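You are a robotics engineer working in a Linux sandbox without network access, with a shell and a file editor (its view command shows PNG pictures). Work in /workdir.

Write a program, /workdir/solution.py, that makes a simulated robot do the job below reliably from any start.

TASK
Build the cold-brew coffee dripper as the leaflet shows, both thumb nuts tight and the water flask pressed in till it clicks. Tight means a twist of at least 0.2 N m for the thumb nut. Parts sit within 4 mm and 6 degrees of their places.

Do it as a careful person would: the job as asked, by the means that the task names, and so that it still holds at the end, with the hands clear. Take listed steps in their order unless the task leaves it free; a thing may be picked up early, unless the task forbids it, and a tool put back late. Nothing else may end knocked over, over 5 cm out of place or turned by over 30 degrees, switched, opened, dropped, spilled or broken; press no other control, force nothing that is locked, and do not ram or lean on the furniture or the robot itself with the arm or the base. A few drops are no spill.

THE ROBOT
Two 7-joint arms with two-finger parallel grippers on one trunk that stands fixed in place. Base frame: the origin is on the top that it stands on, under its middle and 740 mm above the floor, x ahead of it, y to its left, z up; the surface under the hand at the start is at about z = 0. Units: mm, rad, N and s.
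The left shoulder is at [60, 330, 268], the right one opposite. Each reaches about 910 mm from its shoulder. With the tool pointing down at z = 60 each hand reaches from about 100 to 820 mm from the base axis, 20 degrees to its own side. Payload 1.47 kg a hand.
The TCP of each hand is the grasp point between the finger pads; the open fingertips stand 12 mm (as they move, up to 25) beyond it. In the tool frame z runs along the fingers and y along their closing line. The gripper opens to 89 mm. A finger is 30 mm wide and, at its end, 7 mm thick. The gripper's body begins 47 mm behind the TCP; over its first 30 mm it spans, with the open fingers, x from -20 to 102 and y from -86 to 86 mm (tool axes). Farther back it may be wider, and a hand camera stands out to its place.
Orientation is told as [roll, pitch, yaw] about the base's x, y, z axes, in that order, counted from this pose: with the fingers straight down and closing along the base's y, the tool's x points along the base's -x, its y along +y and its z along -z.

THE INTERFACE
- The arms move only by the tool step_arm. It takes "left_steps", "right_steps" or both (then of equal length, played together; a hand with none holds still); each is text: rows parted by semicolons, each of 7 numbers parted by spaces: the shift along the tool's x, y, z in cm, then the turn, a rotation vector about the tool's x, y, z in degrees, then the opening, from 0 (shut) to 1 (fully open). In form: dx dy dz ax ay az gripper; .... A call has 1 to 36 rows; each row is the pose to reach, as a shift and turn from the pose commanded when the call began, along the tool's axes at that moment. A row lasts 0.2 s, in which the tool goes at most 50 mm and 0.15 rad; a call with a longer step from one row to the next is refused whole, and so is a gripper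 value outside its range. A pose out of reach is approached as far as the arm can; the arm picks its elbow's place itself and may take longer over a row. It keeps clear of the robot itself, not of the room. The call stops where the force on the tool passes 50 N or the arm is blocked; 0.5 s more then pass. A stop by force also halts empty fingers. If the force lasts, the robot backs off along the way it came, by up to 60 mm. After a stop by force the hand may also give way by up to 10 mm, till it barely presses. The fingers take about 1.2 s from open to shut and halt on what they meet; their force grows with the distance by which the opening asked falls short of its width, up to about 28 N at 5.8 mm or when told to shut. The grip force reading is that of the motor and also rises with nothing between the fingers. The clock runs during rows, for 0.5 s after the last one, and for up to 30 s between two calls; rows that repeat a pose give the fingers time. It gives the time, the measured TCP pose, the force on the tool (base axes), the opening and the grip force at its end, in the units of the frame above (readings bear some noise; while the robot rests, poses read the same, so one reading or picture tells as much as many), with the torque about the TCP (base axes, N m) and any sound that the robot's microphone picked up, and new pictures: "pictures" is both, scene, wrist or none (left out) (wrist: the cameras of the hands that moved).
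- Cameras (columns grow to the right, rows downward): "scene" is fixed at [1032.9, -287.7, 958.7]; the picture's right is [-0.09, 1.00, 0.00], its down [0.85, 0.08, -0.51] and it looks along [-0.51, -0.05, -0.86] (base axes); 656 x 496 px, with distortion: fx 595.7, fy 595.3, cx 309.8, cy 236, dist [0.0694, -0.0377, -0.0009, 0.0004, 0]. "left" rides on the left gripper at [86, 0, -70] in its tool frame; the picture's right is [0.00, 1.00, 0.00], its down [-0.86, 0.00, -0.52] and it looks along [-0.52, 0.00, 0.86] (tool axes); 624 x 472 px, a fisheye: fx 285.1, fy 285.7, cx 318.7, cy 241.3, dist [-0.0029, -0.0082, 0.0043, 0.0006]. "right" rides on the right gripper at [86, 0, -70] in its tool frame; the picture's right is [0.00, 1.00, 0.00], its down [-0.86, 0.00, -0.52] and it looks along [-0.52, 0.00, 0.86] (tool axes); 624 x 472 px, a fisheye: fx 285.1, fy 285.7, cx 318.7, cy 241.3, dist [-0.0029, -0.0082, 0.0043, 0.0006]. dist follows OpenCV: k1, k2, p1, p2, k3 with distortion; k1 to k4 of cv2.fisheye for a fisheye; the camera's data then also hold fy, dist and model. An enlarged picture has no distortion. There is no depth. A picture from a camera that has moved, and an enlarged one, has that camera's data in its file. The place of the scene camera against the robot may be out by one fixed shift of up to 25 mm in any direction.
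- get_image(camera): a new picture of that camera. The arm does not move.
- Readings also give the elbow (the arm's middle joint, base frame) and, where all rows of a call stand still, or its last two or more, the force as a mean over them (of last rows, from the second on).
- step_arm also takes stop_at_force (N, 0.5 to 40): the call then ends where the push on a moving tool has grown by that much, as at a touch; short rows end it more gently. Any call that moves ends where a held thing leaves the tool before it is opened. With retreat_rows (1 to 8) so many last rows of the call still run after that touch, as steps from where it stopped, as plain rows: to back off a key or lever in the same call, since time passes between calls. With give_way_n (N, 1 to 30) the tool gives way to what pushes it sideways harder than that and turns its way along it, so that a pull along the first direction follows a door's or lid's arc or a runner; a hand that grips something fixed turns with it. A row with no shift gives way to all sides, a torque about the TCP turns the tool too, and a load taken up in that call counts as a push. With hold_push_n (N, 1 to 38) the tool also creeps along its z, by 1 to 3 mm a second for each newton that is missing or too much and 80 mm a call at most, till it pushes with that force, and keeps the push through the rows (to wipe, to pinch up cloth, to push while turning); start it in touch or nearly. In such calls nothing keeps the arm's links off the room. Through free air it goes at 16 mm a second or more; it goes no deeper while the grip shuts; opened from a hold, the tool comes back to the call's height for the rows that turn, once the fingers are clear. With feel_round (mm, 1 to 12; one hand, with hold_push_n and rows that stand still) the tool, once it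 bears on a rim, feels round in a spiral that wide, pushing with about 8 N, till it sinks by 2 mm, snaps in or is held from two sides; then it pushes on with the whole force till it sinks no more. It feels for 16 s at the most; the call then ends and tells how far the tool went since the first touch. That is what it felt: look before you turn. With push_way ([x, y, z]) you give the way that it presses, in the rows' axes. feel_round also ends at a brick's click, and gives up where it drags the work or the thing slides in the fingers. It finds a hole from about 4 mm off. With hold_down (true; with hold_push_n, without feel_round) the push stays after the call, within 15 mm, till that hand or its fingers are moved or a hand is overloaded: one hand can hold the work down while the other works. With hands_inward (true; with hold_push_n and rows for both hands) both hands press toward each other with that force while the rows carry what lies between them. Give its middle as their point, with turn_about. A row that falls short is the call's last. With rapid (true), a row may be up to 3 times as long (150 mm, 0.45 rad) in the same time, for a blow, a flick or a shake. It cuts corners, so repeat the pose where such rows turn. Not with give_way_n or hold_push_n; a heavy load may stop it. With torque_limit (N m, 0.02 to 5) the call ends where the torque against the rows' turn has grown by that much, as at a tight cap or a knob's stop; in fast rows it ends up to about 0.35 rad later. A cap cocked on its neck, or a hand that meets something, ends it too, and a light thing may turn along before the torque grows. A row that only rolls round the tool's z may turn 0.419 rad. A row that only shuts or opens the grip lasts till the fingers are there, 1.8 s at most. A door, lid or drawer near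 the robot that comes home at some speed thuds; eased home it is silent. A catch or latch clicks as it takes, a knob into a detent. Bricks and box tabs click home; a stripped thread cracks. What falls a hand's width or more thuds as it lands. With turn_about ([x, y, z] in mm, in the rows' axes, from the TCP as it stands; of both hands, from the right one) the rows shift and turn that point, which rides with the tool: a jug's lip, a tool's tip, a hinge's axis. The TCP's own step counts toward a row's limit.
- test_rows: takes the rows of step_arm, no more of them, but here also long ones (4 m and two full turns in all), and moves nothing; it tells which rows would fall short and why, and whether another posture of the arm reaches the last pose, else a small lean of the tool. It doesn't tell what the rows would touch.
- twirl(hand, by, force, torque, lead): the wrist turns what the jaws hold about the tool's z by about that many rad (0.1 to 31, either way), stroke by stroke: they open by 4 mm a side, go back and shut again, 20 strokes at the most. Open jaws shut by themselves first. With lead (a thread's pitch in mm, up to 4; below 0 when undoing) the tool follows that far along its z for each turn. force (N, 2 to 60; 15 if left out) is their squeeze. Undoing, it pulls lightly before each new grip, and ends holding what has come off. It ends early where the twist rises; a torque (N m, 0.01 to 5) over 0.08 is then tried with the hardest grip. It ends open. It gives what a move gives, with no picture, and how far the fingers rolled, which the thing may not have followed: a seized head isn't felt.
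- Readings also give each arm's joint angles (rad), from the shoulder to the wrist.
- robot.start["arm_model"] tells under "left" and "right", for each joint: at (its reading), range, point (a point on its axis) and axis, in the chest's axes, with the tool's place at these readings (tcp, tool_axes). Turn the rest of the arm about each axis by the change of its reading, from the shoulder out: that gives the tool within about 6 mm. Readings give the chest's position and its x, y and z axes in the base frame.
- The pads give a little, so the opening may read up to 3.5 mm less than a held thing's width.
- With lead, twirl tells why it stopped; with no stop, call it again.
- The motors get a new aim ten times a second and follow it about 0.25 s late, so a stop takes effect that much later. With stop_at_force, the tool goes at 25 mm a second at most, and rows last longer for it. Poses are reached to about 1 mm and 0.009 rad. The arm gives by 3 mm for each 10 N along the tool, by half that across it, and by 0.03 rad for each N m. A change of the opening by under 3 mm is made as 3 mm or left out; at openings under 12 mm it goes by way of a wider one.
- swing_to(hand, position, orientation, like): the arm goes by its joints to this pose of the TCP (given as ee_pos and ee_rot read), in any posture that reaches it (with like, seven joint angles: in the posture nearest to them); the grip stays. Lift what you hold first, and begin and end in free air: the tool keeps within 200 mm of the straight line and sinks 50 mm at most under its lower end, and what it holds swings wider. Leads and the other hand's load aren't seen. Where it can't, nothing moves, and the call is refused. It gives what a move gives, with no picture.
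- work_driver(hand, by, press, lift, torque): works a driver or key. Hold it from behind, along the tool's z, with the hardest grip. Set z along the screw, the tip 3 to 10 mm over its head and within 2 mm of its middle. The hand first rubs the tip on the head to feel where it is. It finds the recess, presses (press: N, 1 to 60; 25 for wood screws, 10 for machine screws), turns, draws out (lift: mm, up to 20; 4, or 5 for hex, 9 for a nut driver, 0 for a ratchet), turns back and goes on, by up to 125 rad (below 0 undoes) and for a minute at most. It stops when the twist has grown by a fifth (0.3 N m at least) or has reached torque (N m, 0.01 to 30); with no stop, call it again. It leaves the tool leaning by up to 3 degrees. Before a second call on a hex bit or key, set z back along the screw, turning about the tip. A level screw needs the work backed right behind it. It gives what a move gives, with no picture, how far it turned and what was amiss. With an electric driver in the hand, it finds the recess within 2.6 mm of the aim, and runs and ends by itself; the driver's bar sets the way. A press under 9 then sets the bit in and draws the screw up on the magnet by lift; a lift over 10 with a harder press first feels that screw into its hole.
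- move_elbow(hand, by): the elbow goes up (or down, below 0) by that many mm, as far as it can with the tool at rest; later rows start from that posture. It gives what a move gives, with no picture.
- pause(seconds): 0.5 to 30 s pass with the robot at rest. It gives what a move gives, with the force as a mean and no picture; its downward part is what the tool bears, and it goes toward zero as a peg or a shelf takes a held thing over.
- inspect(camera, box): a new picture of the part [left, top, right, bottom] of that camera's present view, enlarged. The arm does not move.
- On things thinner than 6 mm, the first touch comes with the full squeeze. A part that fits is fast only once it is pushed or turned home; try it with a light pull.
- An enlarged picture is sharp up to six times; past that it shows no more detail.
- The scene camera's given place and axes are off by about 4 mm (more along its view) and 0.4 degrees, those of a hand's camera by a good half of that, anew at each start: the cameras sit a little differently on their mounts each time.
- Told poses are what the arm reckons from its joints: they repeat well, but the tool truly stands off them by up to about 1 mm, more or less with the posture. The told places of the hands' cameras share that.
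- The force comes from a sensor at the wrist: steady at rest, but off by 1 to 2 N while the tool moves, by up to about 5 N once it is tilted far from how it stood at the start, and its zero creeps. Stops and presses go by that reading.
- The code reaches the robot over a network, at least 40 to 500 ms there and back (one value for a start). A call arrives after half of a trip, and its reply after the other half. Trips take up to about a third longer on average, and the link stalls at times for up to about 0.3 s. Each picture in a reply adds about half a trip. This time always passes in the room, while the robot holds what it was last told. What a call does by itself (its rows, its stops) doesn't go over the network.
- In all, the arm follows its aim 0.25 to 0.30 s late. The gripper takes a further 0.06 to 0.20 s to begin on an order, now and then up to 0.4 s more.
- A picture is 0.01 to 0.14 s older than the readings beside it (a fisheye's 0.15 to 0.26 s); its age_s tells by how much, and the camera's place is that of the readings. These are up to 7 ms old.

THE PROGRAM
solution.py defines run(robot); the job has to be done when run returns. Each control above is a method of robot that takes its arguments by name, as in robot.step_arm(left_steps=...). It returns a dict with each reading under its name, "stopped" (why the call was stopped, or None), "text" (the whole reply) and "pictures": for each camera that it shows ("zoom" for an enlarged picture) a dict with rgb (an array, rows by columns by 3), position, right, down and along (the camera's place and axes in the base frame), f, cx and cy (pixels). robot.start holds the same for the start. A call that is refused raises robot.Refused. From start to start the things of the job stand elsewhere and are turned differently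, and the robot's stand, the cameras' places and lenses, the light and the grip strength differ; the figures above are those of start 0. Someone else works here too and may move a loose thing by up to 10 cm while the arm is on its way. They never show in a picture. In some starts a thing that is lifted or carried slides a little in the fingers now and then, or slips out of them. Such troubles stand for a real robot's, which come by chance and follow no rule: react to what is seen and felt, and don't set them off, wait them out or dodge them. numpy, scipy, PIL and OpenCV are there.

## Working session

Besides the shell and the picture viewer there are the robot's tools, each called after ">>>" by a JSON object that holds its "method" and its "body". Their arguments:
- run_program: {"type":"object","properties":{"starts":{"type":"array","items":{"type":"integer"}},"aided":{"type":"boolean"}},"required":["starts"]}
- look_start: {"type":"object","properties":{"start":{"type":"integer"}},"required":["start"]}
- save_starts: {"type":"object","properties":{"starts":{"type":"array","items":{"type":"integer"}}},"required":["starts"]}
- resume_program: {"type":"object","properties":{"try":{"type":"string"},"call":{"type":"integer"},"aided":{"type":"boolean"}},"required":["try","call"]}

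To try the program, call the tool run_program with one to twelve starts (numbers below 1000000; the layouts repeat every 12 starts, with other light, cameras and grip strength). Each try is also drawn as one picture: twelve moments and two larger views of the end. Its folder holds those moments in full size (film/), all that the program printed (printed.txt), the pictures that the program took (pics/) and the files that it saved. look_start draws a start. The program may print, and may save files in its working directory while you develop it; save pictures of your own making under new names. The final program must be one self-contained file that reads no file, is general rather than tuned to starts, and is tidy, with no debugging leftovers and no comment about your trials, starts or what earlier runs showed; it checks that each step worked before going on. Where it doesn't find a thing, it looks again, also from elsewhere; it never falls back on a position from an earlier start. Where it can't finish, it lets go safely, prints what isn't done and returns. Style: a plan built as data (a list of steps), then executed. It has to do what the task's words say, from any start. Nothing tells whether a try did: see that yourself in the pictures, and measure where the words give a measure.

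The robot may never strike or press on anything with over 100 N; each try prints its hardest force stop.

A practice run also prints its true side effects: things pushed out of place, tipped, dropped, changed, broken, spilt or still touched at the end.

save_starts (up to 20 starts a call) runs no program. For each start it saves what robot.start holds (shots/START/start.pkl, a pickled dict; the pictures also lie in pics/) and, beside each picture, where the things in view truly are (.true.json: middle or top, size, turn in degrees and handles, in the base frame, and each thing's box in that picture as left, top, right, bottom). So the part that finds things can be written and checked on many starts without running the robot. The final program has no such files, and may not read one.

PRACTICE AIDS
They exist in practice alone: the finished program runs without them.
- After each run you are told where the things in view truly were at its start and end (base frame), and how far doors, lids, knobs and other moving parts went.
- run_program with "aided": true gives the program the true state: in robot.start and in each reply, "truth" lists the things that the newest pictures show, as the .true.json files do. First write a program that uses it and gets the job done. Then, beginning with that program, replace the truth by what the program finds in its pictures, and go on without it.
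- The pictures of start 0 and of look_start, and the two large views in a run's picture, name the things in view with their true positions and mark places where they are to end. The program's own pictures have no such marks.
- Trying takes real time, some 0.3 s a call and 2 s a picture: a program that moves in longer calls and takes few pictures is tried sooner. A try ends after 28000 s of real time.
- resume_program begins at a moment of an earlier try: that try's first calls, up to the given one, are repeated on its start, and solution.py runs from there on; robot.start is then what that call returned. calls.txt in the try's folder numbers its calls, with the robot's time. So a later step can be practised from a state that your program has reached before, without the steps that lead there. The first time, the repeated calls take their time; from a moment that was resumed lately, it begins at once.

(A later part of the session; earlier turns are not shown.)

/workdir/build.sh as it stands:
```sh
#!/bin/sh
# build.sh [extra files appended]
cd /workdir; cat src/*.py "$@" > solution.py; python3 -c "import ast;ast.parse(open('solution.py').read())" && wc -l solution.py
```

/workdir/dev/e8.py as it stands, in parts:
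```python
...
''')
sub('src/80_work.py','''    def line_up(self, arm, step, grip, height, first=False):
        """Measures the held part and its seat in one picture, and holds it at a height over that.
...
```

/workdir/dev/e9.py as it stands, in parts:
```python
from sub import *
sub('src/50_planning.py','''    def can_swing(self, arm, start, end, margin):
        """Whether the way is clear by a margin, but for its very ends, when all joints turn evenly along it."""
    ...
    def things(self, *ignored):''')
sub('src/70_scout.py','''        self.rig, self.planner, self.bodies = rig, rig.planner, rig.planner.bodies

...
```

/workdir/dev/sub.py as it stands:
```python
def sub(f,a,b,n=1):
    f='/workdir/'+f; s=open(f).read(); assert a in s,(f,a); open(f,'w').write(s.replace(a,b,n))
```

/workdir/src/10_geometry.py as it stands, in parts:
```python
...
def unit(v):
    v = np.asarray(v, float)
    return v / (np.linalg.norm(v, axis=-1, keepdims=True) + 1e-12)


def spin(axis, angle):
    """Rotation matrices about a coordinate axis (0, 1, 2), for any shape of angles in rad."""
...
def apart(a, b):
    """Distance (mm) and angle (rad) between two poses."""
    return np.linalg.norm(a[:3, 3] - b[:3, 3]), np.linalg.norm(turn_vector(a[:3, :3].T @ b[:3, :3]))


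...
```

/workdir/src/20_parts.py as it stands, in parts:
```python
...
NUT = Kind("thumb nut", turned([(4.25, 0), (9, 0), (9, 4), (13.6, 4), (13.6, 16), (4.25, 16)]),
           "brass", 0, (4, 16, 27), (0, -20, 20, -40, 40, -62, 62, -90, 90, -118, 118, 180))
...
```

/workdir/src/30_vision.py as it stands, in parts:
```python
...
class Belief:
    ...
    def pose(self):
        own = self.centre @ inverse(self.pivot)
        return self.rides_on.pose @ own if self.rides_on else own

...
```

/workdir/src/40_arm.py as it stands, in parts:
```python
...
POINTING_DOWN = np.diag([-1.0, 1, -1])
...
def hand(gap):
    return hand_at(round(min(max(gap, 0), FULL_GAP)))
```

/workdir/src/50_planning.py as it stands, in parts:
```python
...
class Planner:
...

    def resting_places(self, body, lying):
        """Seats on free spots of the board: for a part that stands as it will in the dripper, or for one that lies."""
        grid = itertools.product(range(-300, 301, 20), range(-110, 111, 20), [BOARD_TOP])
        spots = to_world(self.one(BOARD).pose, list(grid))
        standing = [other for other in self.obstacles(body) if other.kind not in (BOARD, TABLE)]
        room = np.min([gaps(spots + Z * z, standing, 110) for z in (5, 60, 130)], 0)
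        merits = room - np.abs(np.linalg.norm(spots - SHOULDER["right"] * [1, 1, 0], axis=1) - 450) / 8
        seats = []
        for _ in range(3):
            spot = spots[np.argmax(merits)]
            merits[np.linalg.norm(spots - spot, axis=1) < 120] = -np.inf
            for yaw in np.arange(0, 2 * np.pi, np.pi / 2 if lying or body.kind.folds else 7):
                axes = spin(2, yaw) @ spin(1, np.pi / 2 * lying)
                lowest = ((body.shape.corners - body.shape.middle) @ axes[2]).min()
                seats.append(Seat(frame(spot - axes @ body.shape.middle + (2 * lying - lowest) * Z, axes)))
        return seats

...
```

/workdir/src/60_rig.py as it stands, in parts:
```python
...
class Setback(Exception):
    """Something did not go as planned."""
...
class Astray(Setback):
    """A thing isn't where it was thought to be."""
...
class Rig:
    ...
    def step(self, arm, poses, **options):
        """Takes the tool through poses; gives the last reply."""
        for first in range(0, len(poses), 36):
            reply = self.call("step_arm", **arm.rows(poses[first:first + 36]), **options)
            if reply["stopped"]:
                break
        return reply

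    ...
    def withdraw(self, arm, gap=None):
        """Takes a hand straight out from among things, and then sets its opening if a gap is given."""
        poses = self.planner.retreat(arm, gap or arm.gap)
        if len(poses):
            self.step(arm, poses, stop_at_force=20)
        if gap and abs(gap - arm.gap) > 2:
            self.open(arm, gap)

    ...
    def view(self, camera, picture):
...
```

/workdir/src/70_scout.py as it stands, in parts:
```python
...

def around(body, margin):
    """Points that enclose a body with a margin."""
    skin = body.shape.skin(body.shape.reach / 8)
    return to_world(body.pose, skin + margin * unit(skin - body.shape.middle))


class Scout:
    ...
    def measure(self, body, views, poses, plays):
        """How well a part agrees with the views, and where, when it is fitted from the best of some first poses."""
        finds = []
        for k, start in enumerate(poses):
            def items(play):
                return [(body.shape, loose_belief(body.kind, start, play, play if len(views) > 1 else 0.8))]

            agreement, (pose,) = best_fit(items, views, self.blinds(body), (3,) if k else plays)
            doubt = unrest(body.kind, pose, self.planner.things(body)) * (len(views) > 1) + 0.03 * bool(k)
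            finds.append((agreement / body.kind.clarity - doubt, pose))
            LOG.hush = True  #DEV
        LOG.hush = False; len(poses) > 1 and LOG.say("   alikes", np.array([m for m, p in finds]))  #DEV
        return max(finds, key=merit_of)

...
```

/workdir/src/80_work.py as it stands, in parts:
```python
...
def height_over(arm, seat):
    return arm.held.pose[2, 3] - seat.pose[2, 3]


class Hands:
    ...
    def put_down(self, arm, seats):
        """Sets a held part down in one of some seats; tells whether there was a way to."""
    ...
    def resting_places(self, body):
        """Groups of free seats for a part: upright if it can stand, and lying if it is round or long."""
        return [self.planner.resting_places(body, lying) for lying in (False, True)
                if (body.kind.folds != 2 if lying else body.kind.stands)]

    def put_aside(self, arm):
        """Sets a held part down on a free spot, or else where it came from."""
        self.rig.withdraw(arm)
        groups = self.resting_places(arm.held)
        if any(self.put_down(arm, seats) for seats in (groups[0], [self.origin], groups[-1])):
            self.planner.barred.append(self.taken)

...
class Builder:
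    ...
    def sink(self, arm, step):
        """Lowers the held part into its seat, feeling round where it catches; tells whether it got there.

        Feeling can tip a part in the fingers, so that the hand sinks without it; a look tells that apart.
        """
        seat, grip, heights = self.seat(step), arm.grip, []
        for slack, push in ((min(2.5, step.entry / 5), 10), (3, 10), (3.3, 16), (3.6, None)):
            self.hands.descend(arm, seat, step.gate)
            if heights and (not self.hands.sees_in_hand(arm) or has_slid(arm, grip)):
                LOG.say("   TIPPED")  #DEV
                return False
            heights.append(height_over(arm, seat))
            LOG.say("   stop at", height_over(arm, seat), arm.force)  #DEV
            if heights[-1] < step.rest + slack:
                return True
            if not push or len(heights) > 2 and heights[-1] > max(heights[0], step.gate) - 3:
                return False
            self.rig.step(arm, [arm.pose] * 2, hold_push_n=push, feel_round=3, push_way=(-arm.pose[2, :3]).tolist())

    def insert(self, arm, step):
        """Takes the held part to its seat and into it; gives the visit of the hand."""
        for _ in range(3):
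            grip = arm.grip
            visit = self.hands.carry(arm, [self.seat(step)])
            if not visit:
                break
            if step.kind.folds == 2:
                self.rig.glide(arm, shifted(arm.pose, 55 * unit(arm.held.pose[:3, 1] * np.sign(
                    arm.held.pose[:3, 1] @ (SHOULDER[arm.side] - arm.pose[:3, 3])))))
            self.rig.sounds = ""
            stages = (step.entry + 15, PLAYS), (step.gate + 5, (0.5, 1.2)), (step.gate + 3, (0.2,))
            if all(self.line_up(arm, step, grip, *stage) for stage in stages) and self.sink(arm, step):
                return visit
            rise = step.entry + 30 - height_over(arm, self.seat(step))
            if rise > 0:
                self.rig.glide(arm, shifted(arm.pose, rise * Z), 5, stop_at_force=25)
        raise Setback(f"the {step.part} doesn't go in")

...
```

```bash
cd /workdir && cat src/60_rig.py src/90_plan.py src/20_parts.py
```

```text
# ---------------------------------------------------------------- the robot


class Setback(Exception):
    """Something did not go as planned."""


class NoWay(Setback):
    """An arm can't get to where it should."""


class Astray(Setback):
    """A thing isn't where it was thought to be."""

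    def __init__(self, body, message):
        super().__init__(f"the {body.kind.name} {message}")
        self.body = body


class Arm:
    """The readings of one arm, and what its hand holds."""

    def __init__(self, side, start):
        self.side, self.reluctance = side, 0.9 * SIDES.index(side)
        self.held = self.grip = None        # a body, and its pose in the tool frame
        self.calibrated = False
        self.dead_ends = 0                  # how often in a row no way was found for it
        self.note(start)
        self.opening = self.gap
        options = postures(side, frame(PARKED[side], spin(2, np.pi / 2) @ POINTING_DOWN))
        self.rest = options[np.argmin(strain(side, options))]
        self.mount = inverse(self.pose) @ told_pose(start["pictures"][side])

    def note(self, reply):
        position, angles, self.joints, self.gap, self.force, self.torque = (
            np.array(reply[f"{self.side}_{name}"], float)[()]
            for name in ("ee_pos", "ee_rot", "joint angles", "finger_gap", "contact_force", "torque"))
        self.pose = frame(position, Rotation.from_euler("xyz", angles).as_matrix() @ POINTING_DOWN)
        if self.held:
            self.held.pose = self.pose @ self.grip

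    def hold(self, body, pose):
        self.held, self.grip, body.pose = body, inverse(self.pose) @ pose, pose

    def rows(self, poses):
        lines = []
        for pose in poses:
            change = inverse(self.pose) @ pose
            row = [*change[:3, 3] / 10, *np.degrees(turn_vector(change[:3, :3])), min(1, self.opening / FULL_GAP)]
            lines.append(" ".join(f"{value:.4f}" for value in row))
        return {f"{self.side}_steps": "; ".join(lines)}


class Rig:
    """The robot's controls and cameras."""

    def __init__(self, robot, bodies):
        self.robot, self.lenses = robot, robot.start["pictures"]
        self.arms = {side: Arm(side, robot.start) for side in SIDES}
        self.planner = Planner(bodies, self.arms)
        self.corrections = {camera: np.eye(4) for camera in self.lenses}
        self.greys = dict.fromkeys(self.lenses, USUAL_GREY)
        self.settled, self.sounds = True, ""

    def call(self, control, **arguments):
        reply = getattr(self.robot, control)(**arguments)
        for arm in self.arms.values():
            arm.note(reply)
        self.settled = control == "pause"
        self.sounds += " ".join(line for line in reply["text"].splitlines() if line.startswith("heard"))
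        LOG.call(control, arguments, reply)  #DEV
        for arm in self.arms.values():
            if arm.held and arm.gap < arm.held.kind.grip[2] - 5:
                body, arm.held = arm.held, None
                raise Astray(body, "slipped out of the fingers")
        return reply

    def settle(self):
        if not self.settled:
            self.call("pause", seconds=0.5)

    def step(self, arm, poses, **options):
        """Takes the tool through poses; gives the last reply."""
        for first in range(0, len(poses), 36):
            reply = self.call("step_arm", **arm.rows(poses[first:first + 36]), **options)
            if reply["stopped"]:
                break
        return reply

    def glide(self, arm, pose, pace=20.0, **options):
        """Moves the tool straight to a pose, by pace mm a row; raises a setback if it doesn't get there."""
        for _ in range(2):
            stopped = self.step(arm, straight(arm.pose, pose, pace), **options)["stopped"]
            if apart(arm.pose, pose)[0] < 3:
                return
            if stopped:
                break
        raise Setback(f"the {arm.side} hand was held up")

    def open(self, arm, gap):
        arm.opening = gap
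        self.step(arm, [arm.pose])

    def withdraw(self, arm, gap=None):
        """Takes a hand straight out from among things, and then sets its opening if a gap is given."""
        poses = self.planner.retreat(arm, gap or arm.gap)
        if len(poses):
            self.step(arm, poses, stop_at_force=20)
        if gap and abs(gap - arm.gap) > 2:
            self.open(arm, gap)

    def hop(self, arm, joints):
        """Swings an arm to a posture by the robot's own way; tells whether it got there."""
        pose = tool_pose(arm.side, joints)
        angles = Rotation.from_matrix(pose[:3, :3] @ POINTING_DOWN).as_euler("xyz")
        try:
            reply = self.call("swing_to", hand=arm.side, position=pose[:3, 3].tolist(), orientation=angles.tolist(),
                              like=joints.tolist())
        except self.robot.Refused:
            LOG.say("REFUSED", traceback.format_exc().splitlines()[-1], arm.joints, joints)  #DEV
            return False
        if reply["stopped"]:
            raise Setback(f"the {arm.side} arm was stopped ({reply['stopped']})")
        np.abs(arm.joints - joints).max() > 0.3 and LOG.say("POSTURE", arm.joints, joints)  #DEV
        return np.abs(arm.joints - joints).max() < 0.6

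    def swing(self, arm, goal):
        """Takes an arm to a posture, round what is in the way; the other arm is parked first."""
        if goal is not arm.rest:
            self.park(self.arms[OTHER[arm.side]])
        for bend, direct in ((1, True), (0.25, True), (0.5, False), (0.5, False)):
            route = self.planner.route(arm, goal, direct, max(7, ROOMY - 3 - 4 * arm.dead_ends))
            if not route:
                break
            if all(self.hop(arm, joints) for start, end in zip([arm.joints, *route], route)
                   for joints in legs(arm, start, end, bend)):
                arm.dead_ends = 0
                return
        arm.dead_ends += 1
        LOG.say("NOWAY", repr(arm.joints), repr(goal))  #DEV
        self.planner.barred.append((arm.side, tool_pose(arm.side, goal)))
        raise NoWay(f"the {arm.side} arm finds no way")

    def park(self, arm):
        if apart(arm.pose, tool_pose(arm.side, arm.rest))[0] > 10:
            self.swing(arm, arm.rest)

    def view(self, camera, picture):
        blinds = [(body.shape, body.pose, 3.0) for body in ROBOT]
        for arm in self.arms.values():
            if arm.side == camera:
                blinds.append((hand(arm.gap).shape, arm.pose, 1.2))
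            else:
                blinds.append((Shape(Balls(*whole_arm(arm.side, arm.joints))), np.eye(4), 15.0))
        pose = told_pose(picture)
        if camera in self.arms:
            pose[:3, 3] = to_world(self.arms[camera].pose, self.arms[camera].mount[:3, 3])
        v = View(picture, pose @ self.corrections[camera], blinds, self.greys[camera]); v.cam = camera; v.arms = {s: (a.pose, a.joints, a.gap) for s, a in self.arms.items()}; LOG.n += picture is not self.lenses[camera]; return v  #DEV
        return View(picture, pose @ self.corrections[camera], blinds, self.greys[camera])

    def picture(self, camera):
        self.settle()
        return self.view(camera, self.robot.get_image(camera=camera)["pictures"][camera])

    def prospect(self, camera):
        """A view without a new picture, to tell where things would show in one."""
        lens = self.lenses[camera]
        view = self.view(camera, lens)
        if camera in self.arms:
            view.camera = self.arms[camera].pose @ self.arms[camera].mount @ self.corrections[camera]
        return view

    def close_up(self, camera, points):
        """A picture that is enlarged to show some points."""
        self.settle()
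        view = self.prospect(camera)
        pixels = view.project(points)
        pixels = pixels[view.contains(pixels, 0)]
        if not len(pixels):
            return self.picture(camera)
        size = np.array(view.rgb.shape[1::-1])
        half = np.minimum(np.maximum(np.ptp(pixels, axis=0) / 2 + 6, 40), (size - 2) / 2)
        if half.max() > 215:
            return self.picture(camera)
        middle = np.clip((pixels.min(0) + pixels.max(0)) / 2, half, size - 1 - half)
        box = np.concatenate([middle - half, middle + half]).round().astype(int).tolist()
        return self.view(camera, self.robot.inspect(camera=camera, box=box)["pictures"]["zoom"])


# ---------------------------------------------------------------- the plan

POSTS = ("first post", "second post")
PLAN = [
    Survey((NARROW_SHELF, WIDE_SHELF, POST, POST, FLASK, LID, GLASS, CARAFE, VALVE, NUT, NUT, SIEVE)),
    Fit("first post", POST, ("plinth",), (SPAN, 0, 8), entry=26, gate=26),
    Fit("second post", POST, ("plinth",), (-SPAN, 0, 8), entry=26, gate=26),
    Fit("carafe", CARAFE, ("plinth",), (0, 0, 34), entry=4, gate=4),
    Fit("wide shelf", WIDE_SHELF, POSTS, (0, 0, 121.9), entry=124, gate=100),
    Fit("grounds glass", GLASS, ("wide shelf",), (0, 0, -12), entry=22, gate=22),
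    Fit("sieve", SIEVE, ("grounds glass",), (0, 0, 45.1), entry=25, gate=25),
    Fit("narrow shelf", NARROW_SHELF, POSTS, (0, 0, 221.9), entry=24, gate=24),
    Fit("first nut", NUT, POSTS[:1], (0, 0, 232), entry=14, gate=14, rest=9),
    Tighten("first nut", 0.3, "tighten the first nut"),
    Fit("second nut", NUT, POSTS[1:], (0, 0, 232), entry=14, gate=14, rest=9),
    Tighten("second nut", 0.3, "tighten the second nut"),
    Tighten("first nut", 0.3, "make sure that the first nut is still tight"),
    Fit("valve", VALVE, ("narrow shelf",), (0, 0, -18), entry=28, gate=19),
    Fit("flask", FLASK, ("valve",), (0, 0, 32), entry=14, gate=14, rest=1.5),
    Press("flask", (22, 32, 40, 50), "press the flask in"),
    Fit("lid", LID, ("flask",), (0, 0, 78), entry=7, gate=7),
]


def run(robot):
    builder = Builder(robot, PLAN)
    LOG.rig = builder.rig  #DEV
    left = builder.carry_out()
    LOG.save()  #DEV
    print("Not done: " + "; ".join(step.title for step in left) if left else "The dripper is built.")
# ---------------------------------------------------------------- the kit (mm; z is up in the finished dripper)


@dataclass(eq=False)
class Kind:
    name: str
    shape: Shape
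    colour: str = ""
    folds: int = 0          # equal turns about z; 0 for a round part
    grip: tuple = ()        # lowest z, highest z and width of the stretch that the pads take
    leans: tuple = (0, -15, 15, -30, 30, -45, 45, -60, 60, -75, -90, 90, -135, 135)    # degrees from the tool to -z
    play: tuple = ((0.4, 0.4, 0.3), (0.003, 0.003, 0.004))     # how far (mm, rad) it may stand off its place
    stands: bool = True     # whether it stays upright on a flat top
    clarity: float = 1.0    # how well its edges show; less for glass


def turned(profile, plain=()):
    return Shape(Lathe(profile, plain=plain))


def block(length, width, x, y, bottom, top):
    return Slab([rectangle(length, width, x, y)], bottom, top)


def ring(inner, outer, bottom, top, centre=(0, 0)):
    return Lathe([(inner, bottom), (outer, bottom), (outer, top), (inner, top)], centre)


SPAN = 75.1
BOARD_TOP = 11.0
SOCKETS = [rectangle(16.8, 16.8, x) for x in (SPAN, -SPAN)]

PLINTH = Kind("plinth", Shape(Slab([rectangle(210, 110, corner=12.5), *SOCKETS], 2, 34), ring(30.15, 34, 34, 38.1)),
              "walnut", 2, play=(1e-3, 1e-5))
POST = Kind("post", Shape(block(16, 16, 0, 0, 0, 122), block(12, 12, 0, 0, 122, 222),
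                          Lathe([(0, 222), (3.7, 222), (3.7, 245), (2.7, 246), (0, 246)], plain=(1, 2))),
            "beech", 4, (62, 121, 16), (-45, -55, -65, -90, 75, 90), (0.3, (0.006, 0.006, 0.02)), False)
WIDE_SHELF = Kind("wide shelf", Shape(Slab([shelf_outline(190, 34, 8.5, 37), circle(23.3),
                                            rectangle(13, 13, SPAN), rectangle(13, 13, -SPAN)], 0.3, 10)),
                  "walnut", 2, (0, 10, 74), (0,))
NARROW_SHELF = Kind("narrow shelf", Shape(Slab([shelf_outline(190, 34, 8.5, 27), circle(13.4),
                                                circle(4.5, SPAN), circle(4.5, -SPAN)], 0.3, 10)),
                    "walnut", 2, (0, 10, 54), (0,))
CARAFE = Kind("carafe", turned([(0, 0), (27, 0), (29, 2), (29, 51), (22, 69), (24, 77), (24, 79), (22, 79),
                                (20, 69), (27, 51), (27, 4), (0, 4)], plain=(1, 3, 4, 5, 7, 8, 9, 10)),
              "green", 0, (3, 51, 58), clarity=0.75)
GLASS = Kind("grounds glass", turned([(0, 0), (21.3, 0), (22.5, 1.4), (22.5, 22), (27.5, 22), (27.5, 70), (25, 70),
                                      (25, 45.1), (0, 45.1)], plain=(1,)),
             "coffee", 0, (22, 70, 55), clarity=0.85)
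SIEVE = Kind("sieve", turned([(0, 0), (22.9, 0), (22.9, 2.7), (22.1, 3.1), (3, 3.1), (3, 24), (8, 24), (8, 39),
                              (7, 40), (0, 40)], plain=(2,)),
             "steel", 0, (24, 39, 16))
NUT = Kind("thumb nut", turned([(4.25, 0), (9, 0), (9, 4), (13.6, 4), (13.6, 16), (4.25, 16)]),
           "brass", 0, (4, 16, 27), (0, -20, 20, -40, 40, -62, 62, -90, 90, -118, 118, 180))
VALVE = Kind("valve", turned([(0, 0), (1.4, 0), (3, 9), (12.7, 9), (12.7, 28), (20.75, 28), (20.75, 46), (16.3, 46),
                              (15.4, 45), (15.4, 32), (0, 32)], plain=(2, 9)),
             "brass", 0, (28, 46, 41.5), stands=False)
FLASK = Kind("flask", turned([(0, 0), (14.2, 0), (15, 0.8), (15, 16.7), (29, 27.8), (29, 85), (26.5, 85), (26.5, 30),
                              (0, 30)], plain=(1, 7)),
             "blue", 0, (28, 85, 58), clarity=0.82)
LID = Kind("lid", turned([(0, 0), (25.8, 0), (25.8, 7), (29, 7), (29, 12), (28, 13), (7.9, 13), (10, 28), (8, 30),
                          (0, 30)], plain=(1, 2, 5)),
           "walnut", 0, (15, 29, 20))

TALL_HOLDER, LOW_HOLDER = (300, -110), (300, -25)
TABLE = Kind("table", Shape(Ground()))
BOARD = Kind("parts board", Shape(block(740, 340, 0, 0, 0, BOARD_TOP)), "grey", 2)
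FIXTURES = Kind("rails and holders",
                Shape(block(10, 115, -100, -92.5, BOARD_TOP, 19), block(10, 115, 60, -92.5, BOARD_TOP, 21),
                      block(180, 10, -255, 95, BOARD_TOP, 19), block(180, 10, -255, -15, BOARD_TOP, 19),
                      ring(13.4, 19, BOARD_TOP, 39, TALL_HOLDER), ring(15.8, 22, BOARD_TOP, 23, LOW_HOLDER)),
                "", 1)
LEAFLET = Kind("leaflet", Shape(Taper((0, -210, 210, -99, -93), (267, -210, 210, 37, 43)),
                                Taper((0, -210, 210, -97, 97), (6, -210, 210, -97, 97))), "paper", 1)
SHEETS = {BOARD: ((-370, -170, BOARD_TOP), (740, 0, 0), (0, 340, 0)),     # a corner and the sides of the big face
          LEAFLET: ((-210, -99, 0), (420, 0, 0), (0, 136, 267))}
MAST = Kind("mast", Shape(Lathe([(0, 0), (52, 0), (52, 55), (42, 75), (30, 100), (0, 100)]),
                          block(190, 56, -12, 0, 100, 130), Taper((130, -22, 20, -18, 18), (900, -140, 20, -18, 18))))
STAND = Kind("arm base", turned([(0, 0), (63, 0), (63, 12), (46, 12), (46, 320), (0, 320)]))

BERTH = Kind("room round an arm's base that the robot keeps its hands out of",
             turned([(0, 0), (86, 0), (86, 92), (72, 118), (72, 320), (0, 320)]))
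FENCE = Kind("room that the cameras don't search",
             Shape(Slab([rectangle(3000, 3000), rectangle(1600, 1580, 400)], 0, 900)))
BEYOND = Kind("room far from the board, where other furniture may stand",
              Shape(Slab([rectangle(3000, 3000), rectangle(1800, 1140)], 0, 190)))
HAZE = Kind("room that unseen things may take",
            Shape(Slab([rectangle(2400, 2400), circle(250, 60, y=330), circle(250, 60, y=-330)], 0, 290)))
CROWD = Kind("room that unseen parts may take", Shape(block(1000, 620, 0, 0, 0, 90)))


@dataclass(eq=False)
class Body:
    kind: Kind
    pose: np.ndarray
    home: np.ndarray = None     # its pose on the plinth, once it is part of the dripper

    @property
    def shape(self):
        return self.kind.shape

    @property
    def middle(self):
        return to_world(self.pose, self.shape.middle)

    @property
    def tilt(self):
        return angle_between(self.pose[:3, 2], Z)


def gaps(points, bodies, limit=28.0):
    """Distances from points to the nearest of the bodies; limit where that is farther."""
    flat = points.reshape(-1, 3)
    least = np.full(len(flat), float(limit))
    low, high = flat.min(0), flat.max(0)
    for body in bodies:
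        corners = to_world(body.pose, body.shape.corners)
        start, end = corners.min(0) - limit, corners.max(0) + limit
        if np.all(start < high) and np.all(end > low):
            near = np.flatnonzero(np.all((flat > start) & (flat < end), 1))
            least[near] = np.minimum(least[near], body.shape.distance(to_local(body.pose, flat[near])))
    return least.reshape(points.shape[:-1])
```

```bash
cd /workdir && cat dev/t43.py; cat dev/t15b.sh; cat dev/sub.py; grep -n "def look_alikes" -A28 src/33_finding.py; grep -n "def unrest" -A22 src/33_finding.py; grep -n "def best_fit" -A25 src/*.py
```

```text
from fv import *
import os, unittest.mock as _m, time; best_fit.__globals__["LOG"]=_m.MagicMock()
rows=[]
for d in sorted(glob.glob('/workdir/runs/02[1679]_start*')):
    s=int(d.split('start')[1])
    if s%12!=9 and s<84 and s not in (74,54): continue
    if not os.path.exists(d+'/fits.pkl'): continue
    F=L(d+'/fits.pkl')
    for i,e in enumerate(F):
        n,p=e['items'][0][:2]
        if n!='thumb nut' or e['tag'] not in('track','examine') or e['ag'][0]<0.6: continue
        vs=[mkview(w,e['arms']) for w in e['views']]
        bodies=[Body(BYNAME[m],q) for m,q in e['bodies'] if not (m==n and np.linalg.norm(q[:3,3]-p[:3,3])<25)]
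        bl=as_blinds([b for b in bodies if b.kind not in (TABLE,BOARD)])
        out=[]
        for st in (p,look_alikes(NUT,p)[0]):
            ag,(q,)=best_fit(lambda play:[(NUT.shape,loose_belief(NUT,st,play,play if len(vs)>1 else .8))],vs,bl,(3,))
            cos=np.mean([np.clip(-q[:3,2]@unit(v.eye-q[:3,3]),0,1) for v in vs])
            out+=[ag,cos,unrest(NUT,q,bodies)*(len(vs)>1)]
        rows.append((d[-11:],i,e['tag'],p[2,2],*out))
        View.smooth.cache_clear()
import pickle; pickle.dump(rows,open('/tmp/nut.pkl','wb'))
#!/bin/sh
cd /workdir/dev; python3 t15.py "$@" 2>&1 | uniq | cut -c1-600
def sub(f,a,b,n=1):
    f='/workdir/'+f; s=open(f).read(); assert a in s,(f,a); open(f,'w').write(s.replace(a,b,n))
216:def look_alikes(kind, pose):
217-    """Poses with much the same outline: a post that is slid along itself, a round part that is turned end for end."""
218-    if kind is POST:
219-        return [pose @ frame(Z * slide) for slide in range(-105, 106, 15) if slide]
220-    return [] if kind.folds else [pose @ frame(Z * sum(kind.grip[:2]), spin(0, np.pi))]
221-
222-
223-def unrest(kind, pose, known):
224-    """What speaks against a pose at which a part floats, or sinks into something."""
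225-    gap = gaps(to_world(pose, kind.shape.skin(kind.shape.reach / 8)), known).min()
226-    return 0.04 * max(0, abs(gap) - 1.5) + 0.08 * max(0, -3 - gap)
227-
228-
229-def recognise(kind, views, middle, known):
230-    """The merit and the pose of the best match of a kind near a place."""
231-    standing = [body for body in known if body.kind not in (BOARD, TABLE)]
232-    if not kind.grip:
233-        middle = np.array([*middle[:2], kind.shape.centroid[2] + BOARD_TOP])
234-    views, size = best_views(views, middle, standing, 4), max(1, kind.shape.reach / 60)
235-
236-    def refined(pose):
237-        belief = Belief(pose, (10, 10, 10 if kind.grip else 1), (0.2 if kind.grip else 0.003,) * 2 + (0.2,),
238-                        frame(kind.shape.middle))
239-        agreement = fit([(kind.shape, belief)], views, as_blinds(standing), (4 * size, 2.5 * size, 1.5 * size, 1.5))
240-        return (agreement + 0.4 * colour_share(kind, belief.pose, views, standing)
241-                - (unrest(kind, belief.pose, known) if kind.grip else 0), belief.pose)
242-
243-    if not views:
244-        return 0.0, None
223:def unrest(kind, pose, known):
224-    """What speaks against a pose at which a part floats, or sinks into something."""
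225-    gap = gaps(to_world(pose, kind.shape.skin(kind.shape.reach / 8)), known).min()
226-    return 0.04 * max(0, abs(gap) - 1.5) + 0.08 * max(0, -3 - gap)
227-
228-
229-def recognise(kind, views, middle, known):
230-    """The merit and the pose of the best match of a kind near a place."""
231-    standing = [body for body in known if body.kind not in (BOARD, TABLE)]
232-    if not kind.grip:
233-        middle = np.array([*middle[:2], kind.shape.centroid[2] + BOARD_TOP])
234-    views, size = best_views(views, middle, standing, 4), max(1, kind.shape.reach / 60)
235-
236-    def refined(pose):
237-        belief = Belief(pose, (10, 10, 10 if kind.grip else 1), (0.2 if kind.grip else 0.003,) * 2 + (0.2,),
238-                        frame(kind.shape.middle))
239-        agreement = fit([(kind.shape, belief)], views, as_blinds(standing), (4 * size, 2.5 * size, 1.5 * size, 1.5))
240-        return (agreement + 0.4 * colour_share(kind, belief.pose, views, standing)
241-                - (unrest(kind, belief.pose, known) if kind.grip else 0), belief.pose)
242-
243-    if not views:
244-        return 0.0, None
245-    best = max(map(refined, guesses(kind, views, middle, standing, 1 if kind.folds else 3)), key=merit_of)
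src/30_vision.py:194:def best_fit(items_with, views, others, plays):
src/30_vision.py-195-    """Fits items with more and more play (mm) till they agree well; gives the best agreement, and their poses.
src/30_vision.py-196-
src/30_vision.py-197-    A play that comes again is tried from another first pose.
src/30_vision.py-198-    """
src/30_vision.py-199-    best, random = None, np.random.default_rng(0)
src/30_vision.py-200-    for k, play in enumerate(plays):
src/30_vision.py-201-        items = items_with(play)
src/30_vision.py-202-        if play in plays[:k]:
src/30_vision.py-203-            belief = items[0][1].rides_on or items[0][1]
src/30_vision.py-204-            belief.nudge(random.normal(0, 1.2, 6) / np.sqrt(belief.stiffness))
src/30_vision.py-205-        wide = [reach for reach in (2.5 * play, 1.8 * play, 1.2 * play, 0.7 * play) if reach > 3]
src/30_vision.py-206-        agreement = fit(items, [copy.copy(view) for view in views] if len(views) > 1 else views, others,
src/30_vision.py-207-                        (*wide, 3, 2, 1.2, 0.8, 0.5), [0.3] * len(views) if len(views) > 1 else ())
src/30_vision.py-208-        if not best or agreement > best[0] + 0.04:
src/30_vision.py-209-            best = agreement, [belief.pose for _, belief in items]
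src/30_vision.py-210-            LOG.keep(items, play)  #DEV
src/30_vision.py-211-        if agreement > 0.8:
src/30_vision.py-212-            break
src/30_vision.py-213-    LOG.fit(views, best[0])  #DEV
src/30_vision.py-214-    return best
src/30_vision.py-215-
src/30_vision.py-216-
```

```bash
cd /workdir && sed -n 400,470p runs/029_start93/log.txt | cut -c1-240; cat runs/029_start93/printed.txt | head -40; cat runs/029_start92/printed.txt | head -20; grep -n "left the tool" runs/02[6-9]*/log.txt | cut -c1-260
```

```text
   miss [ -0.17  -0.93 -30.59] h 59.59 turn 0.25
   [423] t761 step_arm r {'right_steps': 7, 'stop_at_force': 5} -> [300.2, -215.5, 314.7] F[0.1, -0.2, -1.0] g27.4  
  fit#112 track_held thumb nut | 0.82 p0.3 [-0.1  0.1  0.1] [-0.   0.1 -0. ]
  fit#113 track_dripper plinth | 0.83 p0.5 [-0.2  0.2  0.2] [ 0.1 -0.  -0. ]
   miss [ -0.31   0.46 -10.12] h 29.12 turn 0.17
   [426] t764 step_arm r {'right_steps': 3, 'stop_at_force': 5} -> [299.9, -215.8, 304.7] F[0.2, 0.0, -1.0] g27.4  
  fit#114 track_held thumb nut | 0.83 p0.3 [-0.  -0.   0.1] [-0.  0. -0.]
  fit#115 track_dripper plinth | 0.84 p0.2 [0.1 0.1 0. ] [ 0. -0. -0.]
   miss [-0.02  0.8  -2.13] h 19.13 turn 0.14
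   [429] t766 step_arm r {'right_steps': 1, 'stop_at_force': 5} -> [299.7, -214.4, 302.4] F[0.0, 0.0, -1.0] g27.4  
   [430] t769 step_arm r {'right_steps': 21, 'stop_at_force': 5} -> [300.3, -214.4, 297.9] F[-0.1, -0.2, 0.0] g27.4 stopped in row 10 (right hand): the force on the tool changed by as much as was asked 
   stop at 12.23 [-0.1 -0.2  0. ]
   [431] t786 step_arm r {'right_steps': 2, 'hold_push_n': 10, 'feel_round': 3} -> [302.7, -212.2, 297.9] F[-0.3, -0.4, 6.2] g27.4  ['the right tool went since the first touch: [1.7, 1.9, 0.0]']
   [432] t788 step_arm r {'right_steps': 17, 'stop_at_force': 5} -> [302.6, -212.3, 290.1] F[-0.1, -0.3, 0.4] g27.0 stopped in row 11 (right hand): the force on the tool changed by as much as was asked 
  fit#116 track_held thumb nut | 0.67 p7 [-11.2  -1.5  10.2] [ 0.1 35.3  0. ]
  fit#117 track_held thumb nut | 0.64 p3 [-7.3 -0.8  2.5] [ 0.6 -7.5  0. ]
  fit#118 track_held thumb nut | 0.65 p3 [-2.4  0.5  2.2] [ 0.3 22.9  0. ]
  fit#119 track_held thumb nut | 0.68 p3 [ 2.5 -3.6  0.6] [-0.2 10.6 -0. ]
  fit#120 track_held thumb nut | 0.62 p3 [-2.  -1.2 -2.9] [ 0.3 -4.7  0. ]
  fit#121 track_held thumb nut | 0.73 p3 [-2.8  0.4  0.9] [-0.1 -6.5  0. ]
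  fit#122 track_held thumb nut | 0.61 p3 [-3.3 -1.5 -4.9] [ 0.6 11.2 -0. ]
   TIPPED
   [435] t794 step_arm r {'right_steps': 6, 'stop_at_force': 25} -> [301.6, -213.4, 317.5] F[0.0, -0.3, -1.1] g27.0  
SETBACK the first nut doesn't go in 
===== set in the first nut
   [436] t795 step_arm r {'right_steps': 1} -> [301.6, -213.3, 317.4] F[0.0, -0.3, -1.1] g27.0  
SETBACK the first nut doesn't go in 
===== set in the first nut
   [437] t796 step_arm r {'right_steps': 1} -> [301.6, -213.3, 317.4] F[-0.2, -0.1, -1.0] g27.0  
SETBACK the first nut doesn't go in 
===== set in the first nut
   [438] t797 step_arm r {'right_steps': 1} -> [301.6, -213.3, 317.4] F[-0.1, -0.3, -1.1] g27.0  
SETBACK the first nut doesn't go in 
===== set in the first nut
   [439] t798 step_arm r {'right_steps': 1} -> [301.6, -213.3, 317.4] F[-0.1, -0.2, -1.1] g27.0  
SETBACK the first nut doesn't go in 
===== set in the first nut
   [440] t799 step_arm r {'right_steps': 1} -> [301.6, -213.3, 317.4] F[0.0, -0.2, -1.1] g27.0  
SETBACK the first nut doesn't go in 
===== set in the first nut
   [441] t800 step_arm r {'right_steps': 1} -> [301.6, -213.3, 317.4] F[0.0, -0.2, -1.2] g27.0  
SETBACK the first nut doesn't go in 
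===== set in the first nut
   [442] t802 step_arm r {'right_steps': 1} -> [301.6, -213.3, 317.4] F[0.0, -0.3, -1.1] g27.0  
SETBACK the first nut doesn't go in 
===== set in the first nut
   [443] t803 step_arm r {'right_steps': 1} -> [301.6, -213.3, 317.4] F[0.0, -0.1, -1.0] g27.0  
SETBACK the first nut doesn't go in 
===== set in the first nut
   [444] t804 step_arm r {'right_steps': 1} -> [301.6, -213.3, 317.4] F[0.0, -0.2, -1.2] g27.0  
SETBACK the first nut doesn't go in 
===== set in the first nut
   [445] t805 step_arm r {'right_steps': 1} -> [301.6, -213.3, 317.4] F[0.0, -0.3, -1.1] g27.0  
SETBACK the first nut doesn't go in 
===== set in the first nut
   [446] t806 step_arm r {'right_steps': 1} -> [301.6, -213.3, 317.4] F[0.0, -0.3, -1.1] g27.0  
SETBACK the first nut doesn't go in 
   [447] t807 step_arm r {'right_steps': 1} -> [301.6, -213.3, 317.4] F[0.0, -0.2, -1.0] g27.0  
   [448] t810 swing_to r {} -> [129.7, -600.4, 400.0] F[-0.1, 0.1, -1.0] g27.0  
set in the first nut: the first nut doesn't go in
set in the first nut: the first nut doesn't go in
set in the first nut: the first nut doesn't go in
set in the first nut: the first nut doesn't go in
set in the first nut: the first nut doesn't go in
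set in the first nut: the first nut doesn't go in
set in the first nut: the first nut doesn't go in
set in the first nut: the first nut doesn't go in
set in the first nut: the first nut doesn't go in
set in the first nut: the first nut doesn't go in
set in the first nut: the first nut doesn't go in
set in the first nut: the first nut doesn't go in
Not done: set in the first nut; tighten the first nut; set in the second nut; tighten the second nut; make sure that the first nut is still tight; set in the valve; set in the flask; press the flask in; set in the lid
set in the wide shelf: the wide shelf slipped out of the fingers
press the flask in: the right hand was held up
The dripper is built.
runs/026_start43/log.txt:545:   [556] t1327 step_arm r {'right_steps': 5, 'stop_at_force': 15} -> [96.4, -205.1, 81.2] F[-0.4, -0.1, 0.4] g0.0 stopped in row 4 (right hand): the held thing left the tool 
runs/026_start69/log.txt:278:   [312] t649 step_arm r {'right_steps': 5, 'stop_at_force': 15} -> [147.4, 159.6, 92.1] F[-0.3, 0.1, -0.8] g22.1 stopped in row 5 (right hand): the held thing left the tool 
runs/026_start69/log.txt:354:   [447] t884 swing_to r {} -> [306.7, 85.6, 210.8] F[7.0, -2.4, 7.1] g22.4 stopped (right hand): the held thing left the tool 
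runs/027_start54/log.txt:432:   [450] t1038 swing_to r {} -> [450.6, -161.9, 106.0] F[-0.3, -0.4, 0.3] g0.0 stopped (right hand): the held thing left the tool 
runs/027_start65/log.txt:262:   [297] t595 step_arm r {'right_steps': 5, 'stop_at_force': 15} -> [508.1, -397.1, 76.9] F[0.0, -0.4, 0.2] g46.4 stopped in row 5 (right hand): the held thing left the tool 
runs/027_start74/log.txt:244:   [273] t541 step_arm r {'right_steps': 5, 'stop_at_force': 15} -> [508.2, -395.6, 86.0] F[-0.3, 0.9, -0.7] g42.8 stopped in row 5 (right hand): the held thing left the tool 
runs/027_start74/log.txt:467:   [501] t1086 step_arm r {'right_steps': 5, 'stop_at_force': 15} -> [714.4, -286.1, 72.5] F[-0.9, 0.4, -0.7] g0.0 stopped in row 5 (right hand): the held thing left the tool 
runs/027_start81/log.txt:652:   [788] t1958 step_arm r {'right_steps': 5, 'stop_at_force': 15} -> [614.5, -269.2, 64.8] F[1.0, 0.2, 0.2] g0.0 stopped in row 3 (right hand): the held thing left the tool 
runs/027_start81/log.txt:696:   [845] t2086 step_arm r {'right_steps': 5, 'stop_at_force': 15} -> [473.6, -177.0, 90.5] F[0.7, -0.4, 0.0] g0.0 stopped in row 5 (right hand): the held thing left the tool 
runs/027_start81/log.txt:720:   [878] t2150 step_arm r {'right_steps': 5, 'stop_at_force': 15} -> [470.7, -178.3, 69.5] F[1.1, -0.3, 0.0] g0.0 stopped in row 3 (right hand): the held thing left the tool 
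runs/029_start92/log.txt:230:   [264] t559 step_arm r {'right_steps': 5, 'stop_at_force': 15} -> [508.6, -396.3, 81.2] F[-0.2, -0.5, -0.2] g55.8 stopped in row 5 (right hand): the held thing left the tool 
runs/029_start92/log.txt:556:   [567] t1406 step_arm r {'right_steps': 7} -> [354.1, -267.3, 362.9] F[0.4, 0.1, 0.8] g49.0 stopped in row 1 (right hand): the held thing left the tool 
runs/029_start95/log.txt:567:   [565] t1471 step_arm r {'right_steps': 5, 'stop_at_force': 15} -> [79.0, -106.3, 102.7] F[-0.1, 0.6, -0.2] g0.0 stopped in row 5 (right hand): the held thing left the tool 
```

```bash
cd /workdir/dev && cat > /tmp/e1.py <<'EOF'
from sub import *
sub('src/70_scout.py', '''def around(body, margin):''', '''def distinctness(kind, pose, views):
    """How well a part's edges show in some views: less for glass, and for a nut from the side of its collar."""
    facing = [max(0, pose[:3, 2] @ unit(pose[:3, 3] - view.eye)) for view in views if kind is NUT]
    return kind.clarity / (1 + 0.2 * np.mean(facing or 0))


def around(body, margin):''')
sub('src/70_scout.py', '''finds.append((agreement / body.kind.clarity - doubt, pose))''', '''finds.append((agreement / distinctness(body.kind, pose, views) - doubt, pose))''')
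sub('src/50_planning.py', '''    def resting_places(self, body, lying):
        """Seats on free spots of the board: for a part that stands as it will in the dripper, or for one that lies."""''', '''    def resting_places(self, body, attitude, lift):
        """Seats over free spots of the board, lift mm clear of it, for a part that has an attitude but for its yaw."""''')
sub('src/50_planning.py', '''np.pi / 2 if lying or body.kind.folds else 7):
                axes = spin(2, yaw) @ spin(1, np.pi / 2 * lying)''', '''np.pi / 2 if attitude[2, 2] < 1 or body.kind.folds else 7):
                axes = spin(2, yaw) @ attitude''')
sub('src/50_planning.py', '''(2 * lying - lowest) * Z''', '''(lift - lowest) * Z''')
sub('src/80_work.py', '''        return [self.planner.resting_places(body, lying) for lying in (False, True)
                if (body.kind.folds != 2 if lying else body.kind.stands)]
''', '''        ways = (body.kind.stands, AXES, 0), (body.kind.folds != 2, spin(1, np.pi / 2), 2)
        return [self.planner.resting_places(body, attitude, lift) for suits, attitude, lift in ways if suits]
''')
sub('src/80_work.py', '''        """Sets a held part down on a free spot, or else where it came from."""
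        self.rig.withdraw(arm)
        groups = self.resting_places(arm.held)
        if any(self.put_down(arm, seats) for seats in (groups[0], [self.origin], groups[-1])):
''', '''        """Sets a held part down on a free spot, or else where it came from; at worst as it hangs in the hand."""
        self.rig.withdraw(arm)
        groups = self.resting_places(arm.held)
        askew = [self.planner.resting_places(arm.held, POINTING_DOWN @ arm.grip[:3, :3], lift) for lift in (2, 8, 16)]
        if any(self.put_down(arm, seats) for seats in (groups[0], [self.origin], groups[-1], *askew)):
''')
sub('src/80_work.py', '''        Feeling can tip a part in the fingers, so that the hand sinks without it; a look tells that apart.
''', '''        Feeling can tip a part in the fingers, so that the hand sinks without it; a look tells that apart.
        A nut tips so easily that it isn't pushed on unless it has given way.
''')
sub('src/80_work.py', '''push_way=(-arm.pose[2, :3]).tolist())
''', '''push_way=(-arm.pose[2, :3]).tolist())
            if step.kind is NUT and height_over(arm, seat) > max(heights[-1] - 1, step.rest + 2.5):
                return False
''')
sub('src/80_work.py', '''        raise Setback(f"the {step.part} doesn't go in")''', '''        raise Astray(arm.held, "doesn't go in")''')
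EOF
PYTHONPATH=. python3 /tmp/e1.py; grep -n "^AXES\|^X, \|AXES =" ../src/*.py; cd ..; grep -h -B1 -A3 "feel_round" runs/02[1-9]_start*/log.txt | grep -A3 -B1 "feel_round.* g2[67]\." | cut -c1-230 | head -120
```

```text
../src/10_geometry.py:3:X, Y, Z = AXES = np.eye(3)
   stop at 15.43 [ 0.  -0.1  0.3]
   [478] t1084 step_arm r {'right_steps': 2, 'hold_push_n': 10, 'feel_round': 3} -> [408.1, -318.6, 297.4] F[0.0, -0.5, 6.9] g26.9  ['the right tool went since the first touch: [-1.7, 2.4, 0.0]']
   [479] t1086 step_arm r {'right_steps': 20, 'stop_at_force': 5} -> [408.7, -318.8, 297.0] F[0.4, -0.2, 0.9] g26.9 stopped in row 6 (right hand): the force on the tool changed by as much as was asked 
   stop at 15.23 [ 0.4 -0.2  0.9]
   [480] t1103 step_arm r {'right_steps': 2, 'hold_push_n': 10, 'feel_round': 3} -> [406.6, -317.3, 296.9] F[0.5, 0.0, 6.6] g26.9  ['the right tool went since the first touch: [-1.5, 1.2, 0.0]']
   [481] t1105 step_arm r {'right_steps': 20, 'stop_at_force': 5} -> [406.1, -316.5, 296.8] F[0.2, -0.2, 0.6] g26.9 stopped in row 6 (right hand): the force on the tool changed by as much as was asked 
   stop at 15.03 [ 0.2 -0.2  0.6]
   [482] t1122 step_arm r {'right_steps': 2, 'hold_push_n': 16, 'feel_round': 3} -> [404.8, -314.4, 296.7] F[0.7, -0.3, 6.6] g26.9  ['the right tool went since the first touch: [-2.1, 2.1, 0.0]']
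   [483] t1124 step_arm r {'right_steps': 19, 'stop_at_force': 5} -> [405.1, -314.6, 296.6] F[0.4, 0.0, 0.6] g26.9 stopped in row 6 (right hand): the force on the tool changed by as much as was asked 
   stop at 14.83 [0.4 0.  0.6]
   [484] t1126 step_arm r {'right_steps': 6, 'stop_at_force': 25} -> [404.5, -313.6, 325.6] F[-0.2, -0.1, -0.7] g26.9  
--
   stop at 15.96 [-0.4 -0.9 -0.3]
   [456] t1156 step_arm r {'right_steps': 2, 'hold_push_n': 10, 'feel_round': 3} -> [409.5, -321.0, 291.3] F[-1.0, -0.9, -0.1] g27.4 stopped in row 2 (right hand): it sank and bears again, or is held from two sides ['the right too
   [457] t1158 step_arm r {'right_steps': 13, 'stop_at_force': 5} -> [409.9, -320.3, 291.2] F[-1.0, -0.5, 0.1] g27.4 stopped in row 4 (right hand): the force on the tool changed by as much as was asked 
   stop at 8.66 [-1.  -0.5  0.1]
===== tighten the second nut
--
   stop at 15.90 [-0.1  0.4 -0.7]
   [759] t1708 step_arm r {'right_steps': 2, 'hold_push_n': 10, 'feel_round': 3} -> [408.5, -318.7, 299.5] F[-0.5, 0.4, 5.8] g27.2  ['the right tool went since the first touch: [0.9, 1.4, 0.0]']
   [760] t1710 step_arm r {'right_steps': 20, 'stop_at_force': 5} -> [407.3, -318.1, 292.7] F[-0.1, 0.3, -0.2] g27.2 stopped in row 8 (right hand): the force on the tool changed by as much as was asked 
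   stop at 8.90 [-0.1  0.3 -0.2]
   [761] t1711 step_arm r {'right_steps': 1} -> [408.2, -318.2, 292.9] F[-0.2, 0.5, -1.0] g53.1  
--
   stop at 15.61 [-0.4  0.2  0.4]
   [465] t999 step_arm r {'right_steps': 2, 'hold_push_n': 10, 'feel_round': 3} -> [407.2, -323.0, 290.3] F[-0.8, 0.5, 0.0] g27.2 stopped in row 2 (right hand): it sank and bears again, or is held from two sides ['the right tool w
   [466] t1000 step_arm r {'right_steps': 14, 'stop_at_force': 5} -> [407.7, -322.6, 290.3] F[-0.9, 0.7, 0.4] g27.2 stopped in row 3 (right hand): the force on the tool changed by as much as was asked 
   stop at 9.01 [-0.9  0.7  0.4]
===== tighten the second nut
--
   stop at 16.79 [-0.5 -0.4  1.1]
   [476] t923 step_arm r {'right_steps': 2, 'hold_push_n': 10, 'feel_round': 3} -> [298.1, -214.2, 296.3] F[-0.2, -0.7, 8.9] g27.2  ['the right tool went since the first touch: [-1.7, 2.1, -0.1]']
   [477] t925 step_arm r {'right_steps': 21, 'stop_at_force': 5} -> [297.6, -214.6, 292.8] F[-0.3, -0.6, -0.1] g26.8 stopped in row 10 (right hand): the force on the tool changed by as much as was asked 
   stop at 12.69 [-0.3 -0.6 -0.1]
   [478] t943 step_arm r {'right_steps': 2, 'hold_push_n': 10, 'feel_round': 3} -> [295.9, -213.2, 289.1] F[-0.5, -0.7, 7.8] g26.8  ['the right tool went since the first touch: [-1.9, 1.6, -0.1]']
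   [479] t944 step_arm r {'right_steps': 13, 'stop_at_force': 5} -> [295.6, -213.2, 289.2] F[-0.5, -0.7, 1.7] g26.8 stopped in row 3 (right hand): the force on the tool changed by as much as was asked 
   stop at 9.09 [-0.5 -0.7  1.7]
===== tighten the first nut
--
   stop at 12.23 [-0.1 -0.2  0. ]
   [431] t786 step_arm r {'right_steps': 2, 'hold_push_n': 10, 'feel_round': 3} -> [302.7, -212.2, 297.9] F[-0.3, -0.4, 6.2] g27.4  ['the right tool went since the first touch: [1.7, 1.9, 0.0]']
   [432] t788 step_arm r {'right_steps': 17, 'stop_at_force': 5} -> [302.6, -212.3, 290.1] F[-0.1, -0.3, 0.4] g27.0 stopped in row 11 (right hand): the force on the tool changed by as much as was asked 
  fit#116 track_held thumb nut | 0.67 p7 [-11.2  -1.5  10.2] [ 0.1 35.3  0. ]
  fit#117 track_held thumb nut | 0.64 p3 [-7.3 -0.8  2.5] [ 0.6 -7.5  0. ]
```

```bash
cd /workdir && ./build.sh dev/log.py && time dev/t15b.sh 5 9 | tail -30; cat dev/t15.py | head -60
```

```text
2593 solution.py
5 left 0 swings 86 left-arm 1 72s relays 1 OVERHANG 10.00 carafe
9 left 0 swings 96 left-arm 7 326s relays 4 OVERHANG 10.00 thumb nut
"""dry run of the executor on a kinematic fake, vision stubbed"""
import v,sv,fake,os
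from sv import *
exec(open('log.py').read(),v.__dict__); LOG=v.LOG; LOG.save=lambda:None
REF=L('ref.pkl')
def one(s):
    LOG.lines.clear(); t0=time.time()
    class F(fake.Fake):
        def step_arm(f,**k):
            r=super().step_arm(**k); side='left' if 'left_steps' in k else 'right'; a=b.rig.arms[side]
            r['stopped']=None; r['text']='heard: snap' if k.get('stop_at_force')==32 else ''
            if r[side+'_finger_gap']==0:
                r[side+'_finger_gap']=min([x for x in b.bodies if x.kind.grip],key=lambda x:np.linalg.norm(to_world(x.pose,Z*np.mean(x.kind.grip[:2]))-a.pose[:3,3])).kind.grip[2]
            return r
        def twirl(f,**k): return dict(f.r,stopped='the twist at the wrist rose to the torque asked for')
    robot=F(s); robot.r.update(stopped=None,text=''); b=Builder(robot,PLAN)
    def survey(kinds):
        ref=[Body(BYNAME[n],p) for n,p,a in REF[s]]; board=[x for x in ref if x.kind is BOARD][0]
        b.bodies[:]=[Body(TABLE,board.pose),*ref]
        if not any(x.kind is FIXTURES for x in ref): b.bodies.append(Body(FIXTURES,board.pose))
        if not any(x.kind is LEAFLET for x in ref): b.bodies.append(Body(LEAFLET,frame((348,-666,0),spin(2,np.radians(140)))))
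        b.scout.one(PLINTH).home=np.eye(4)
        b.planner.shunned[1:]=[Body(BEYOND,board.pose)]
        for a in b.rig.arms.values(): a.calibrated=True
    b.scout.survey=survey
    for n in ('track','track_held','track_dripper','examine'): setattr(b.scout,n,lambda *a:True)
    b.scout.seek=lambda kind,poses,near:b.bodies.append(Body(kind,poses[0]))
    b.rig.close_up=lambda *a:1
    def descend(arm,seat,gate):
        st=next((x for x in PLAN if x not in b.done)); rest=getattr(st,'rest',0) if gate else (-2 if arm.held.tilt>1 else 0)
        b.rig.step(arm,[shifted(arm.pose,(rest-height_over(arm,seat))*Z)])
    b.hands.descend=descend
    left=b.carry_out()
    sw=[l for l in LOG.lines if 'swing_to' in l]
    return f"{s} left {len(left)} swings {len(sw)} left-arm {sum('swing_to l' in l for l in sw)} {time.time()-t0:.0f}s relays {sum(l.startswith('RELAY') for l in LOG.lines)} "+' | '.join(l[:400] for l in LOG.lines if l.startswith(('SETBACK','NOWAY','OVERHANG')))
if __name__=='__main__':
    from multiprocessing import Pool
    for r in Pool(2).imap(one,[int(a) for a in sys.argv[1:]]): print(r)
real	5m27.089s
user	6m34.900s
sys	0m0.451s
```

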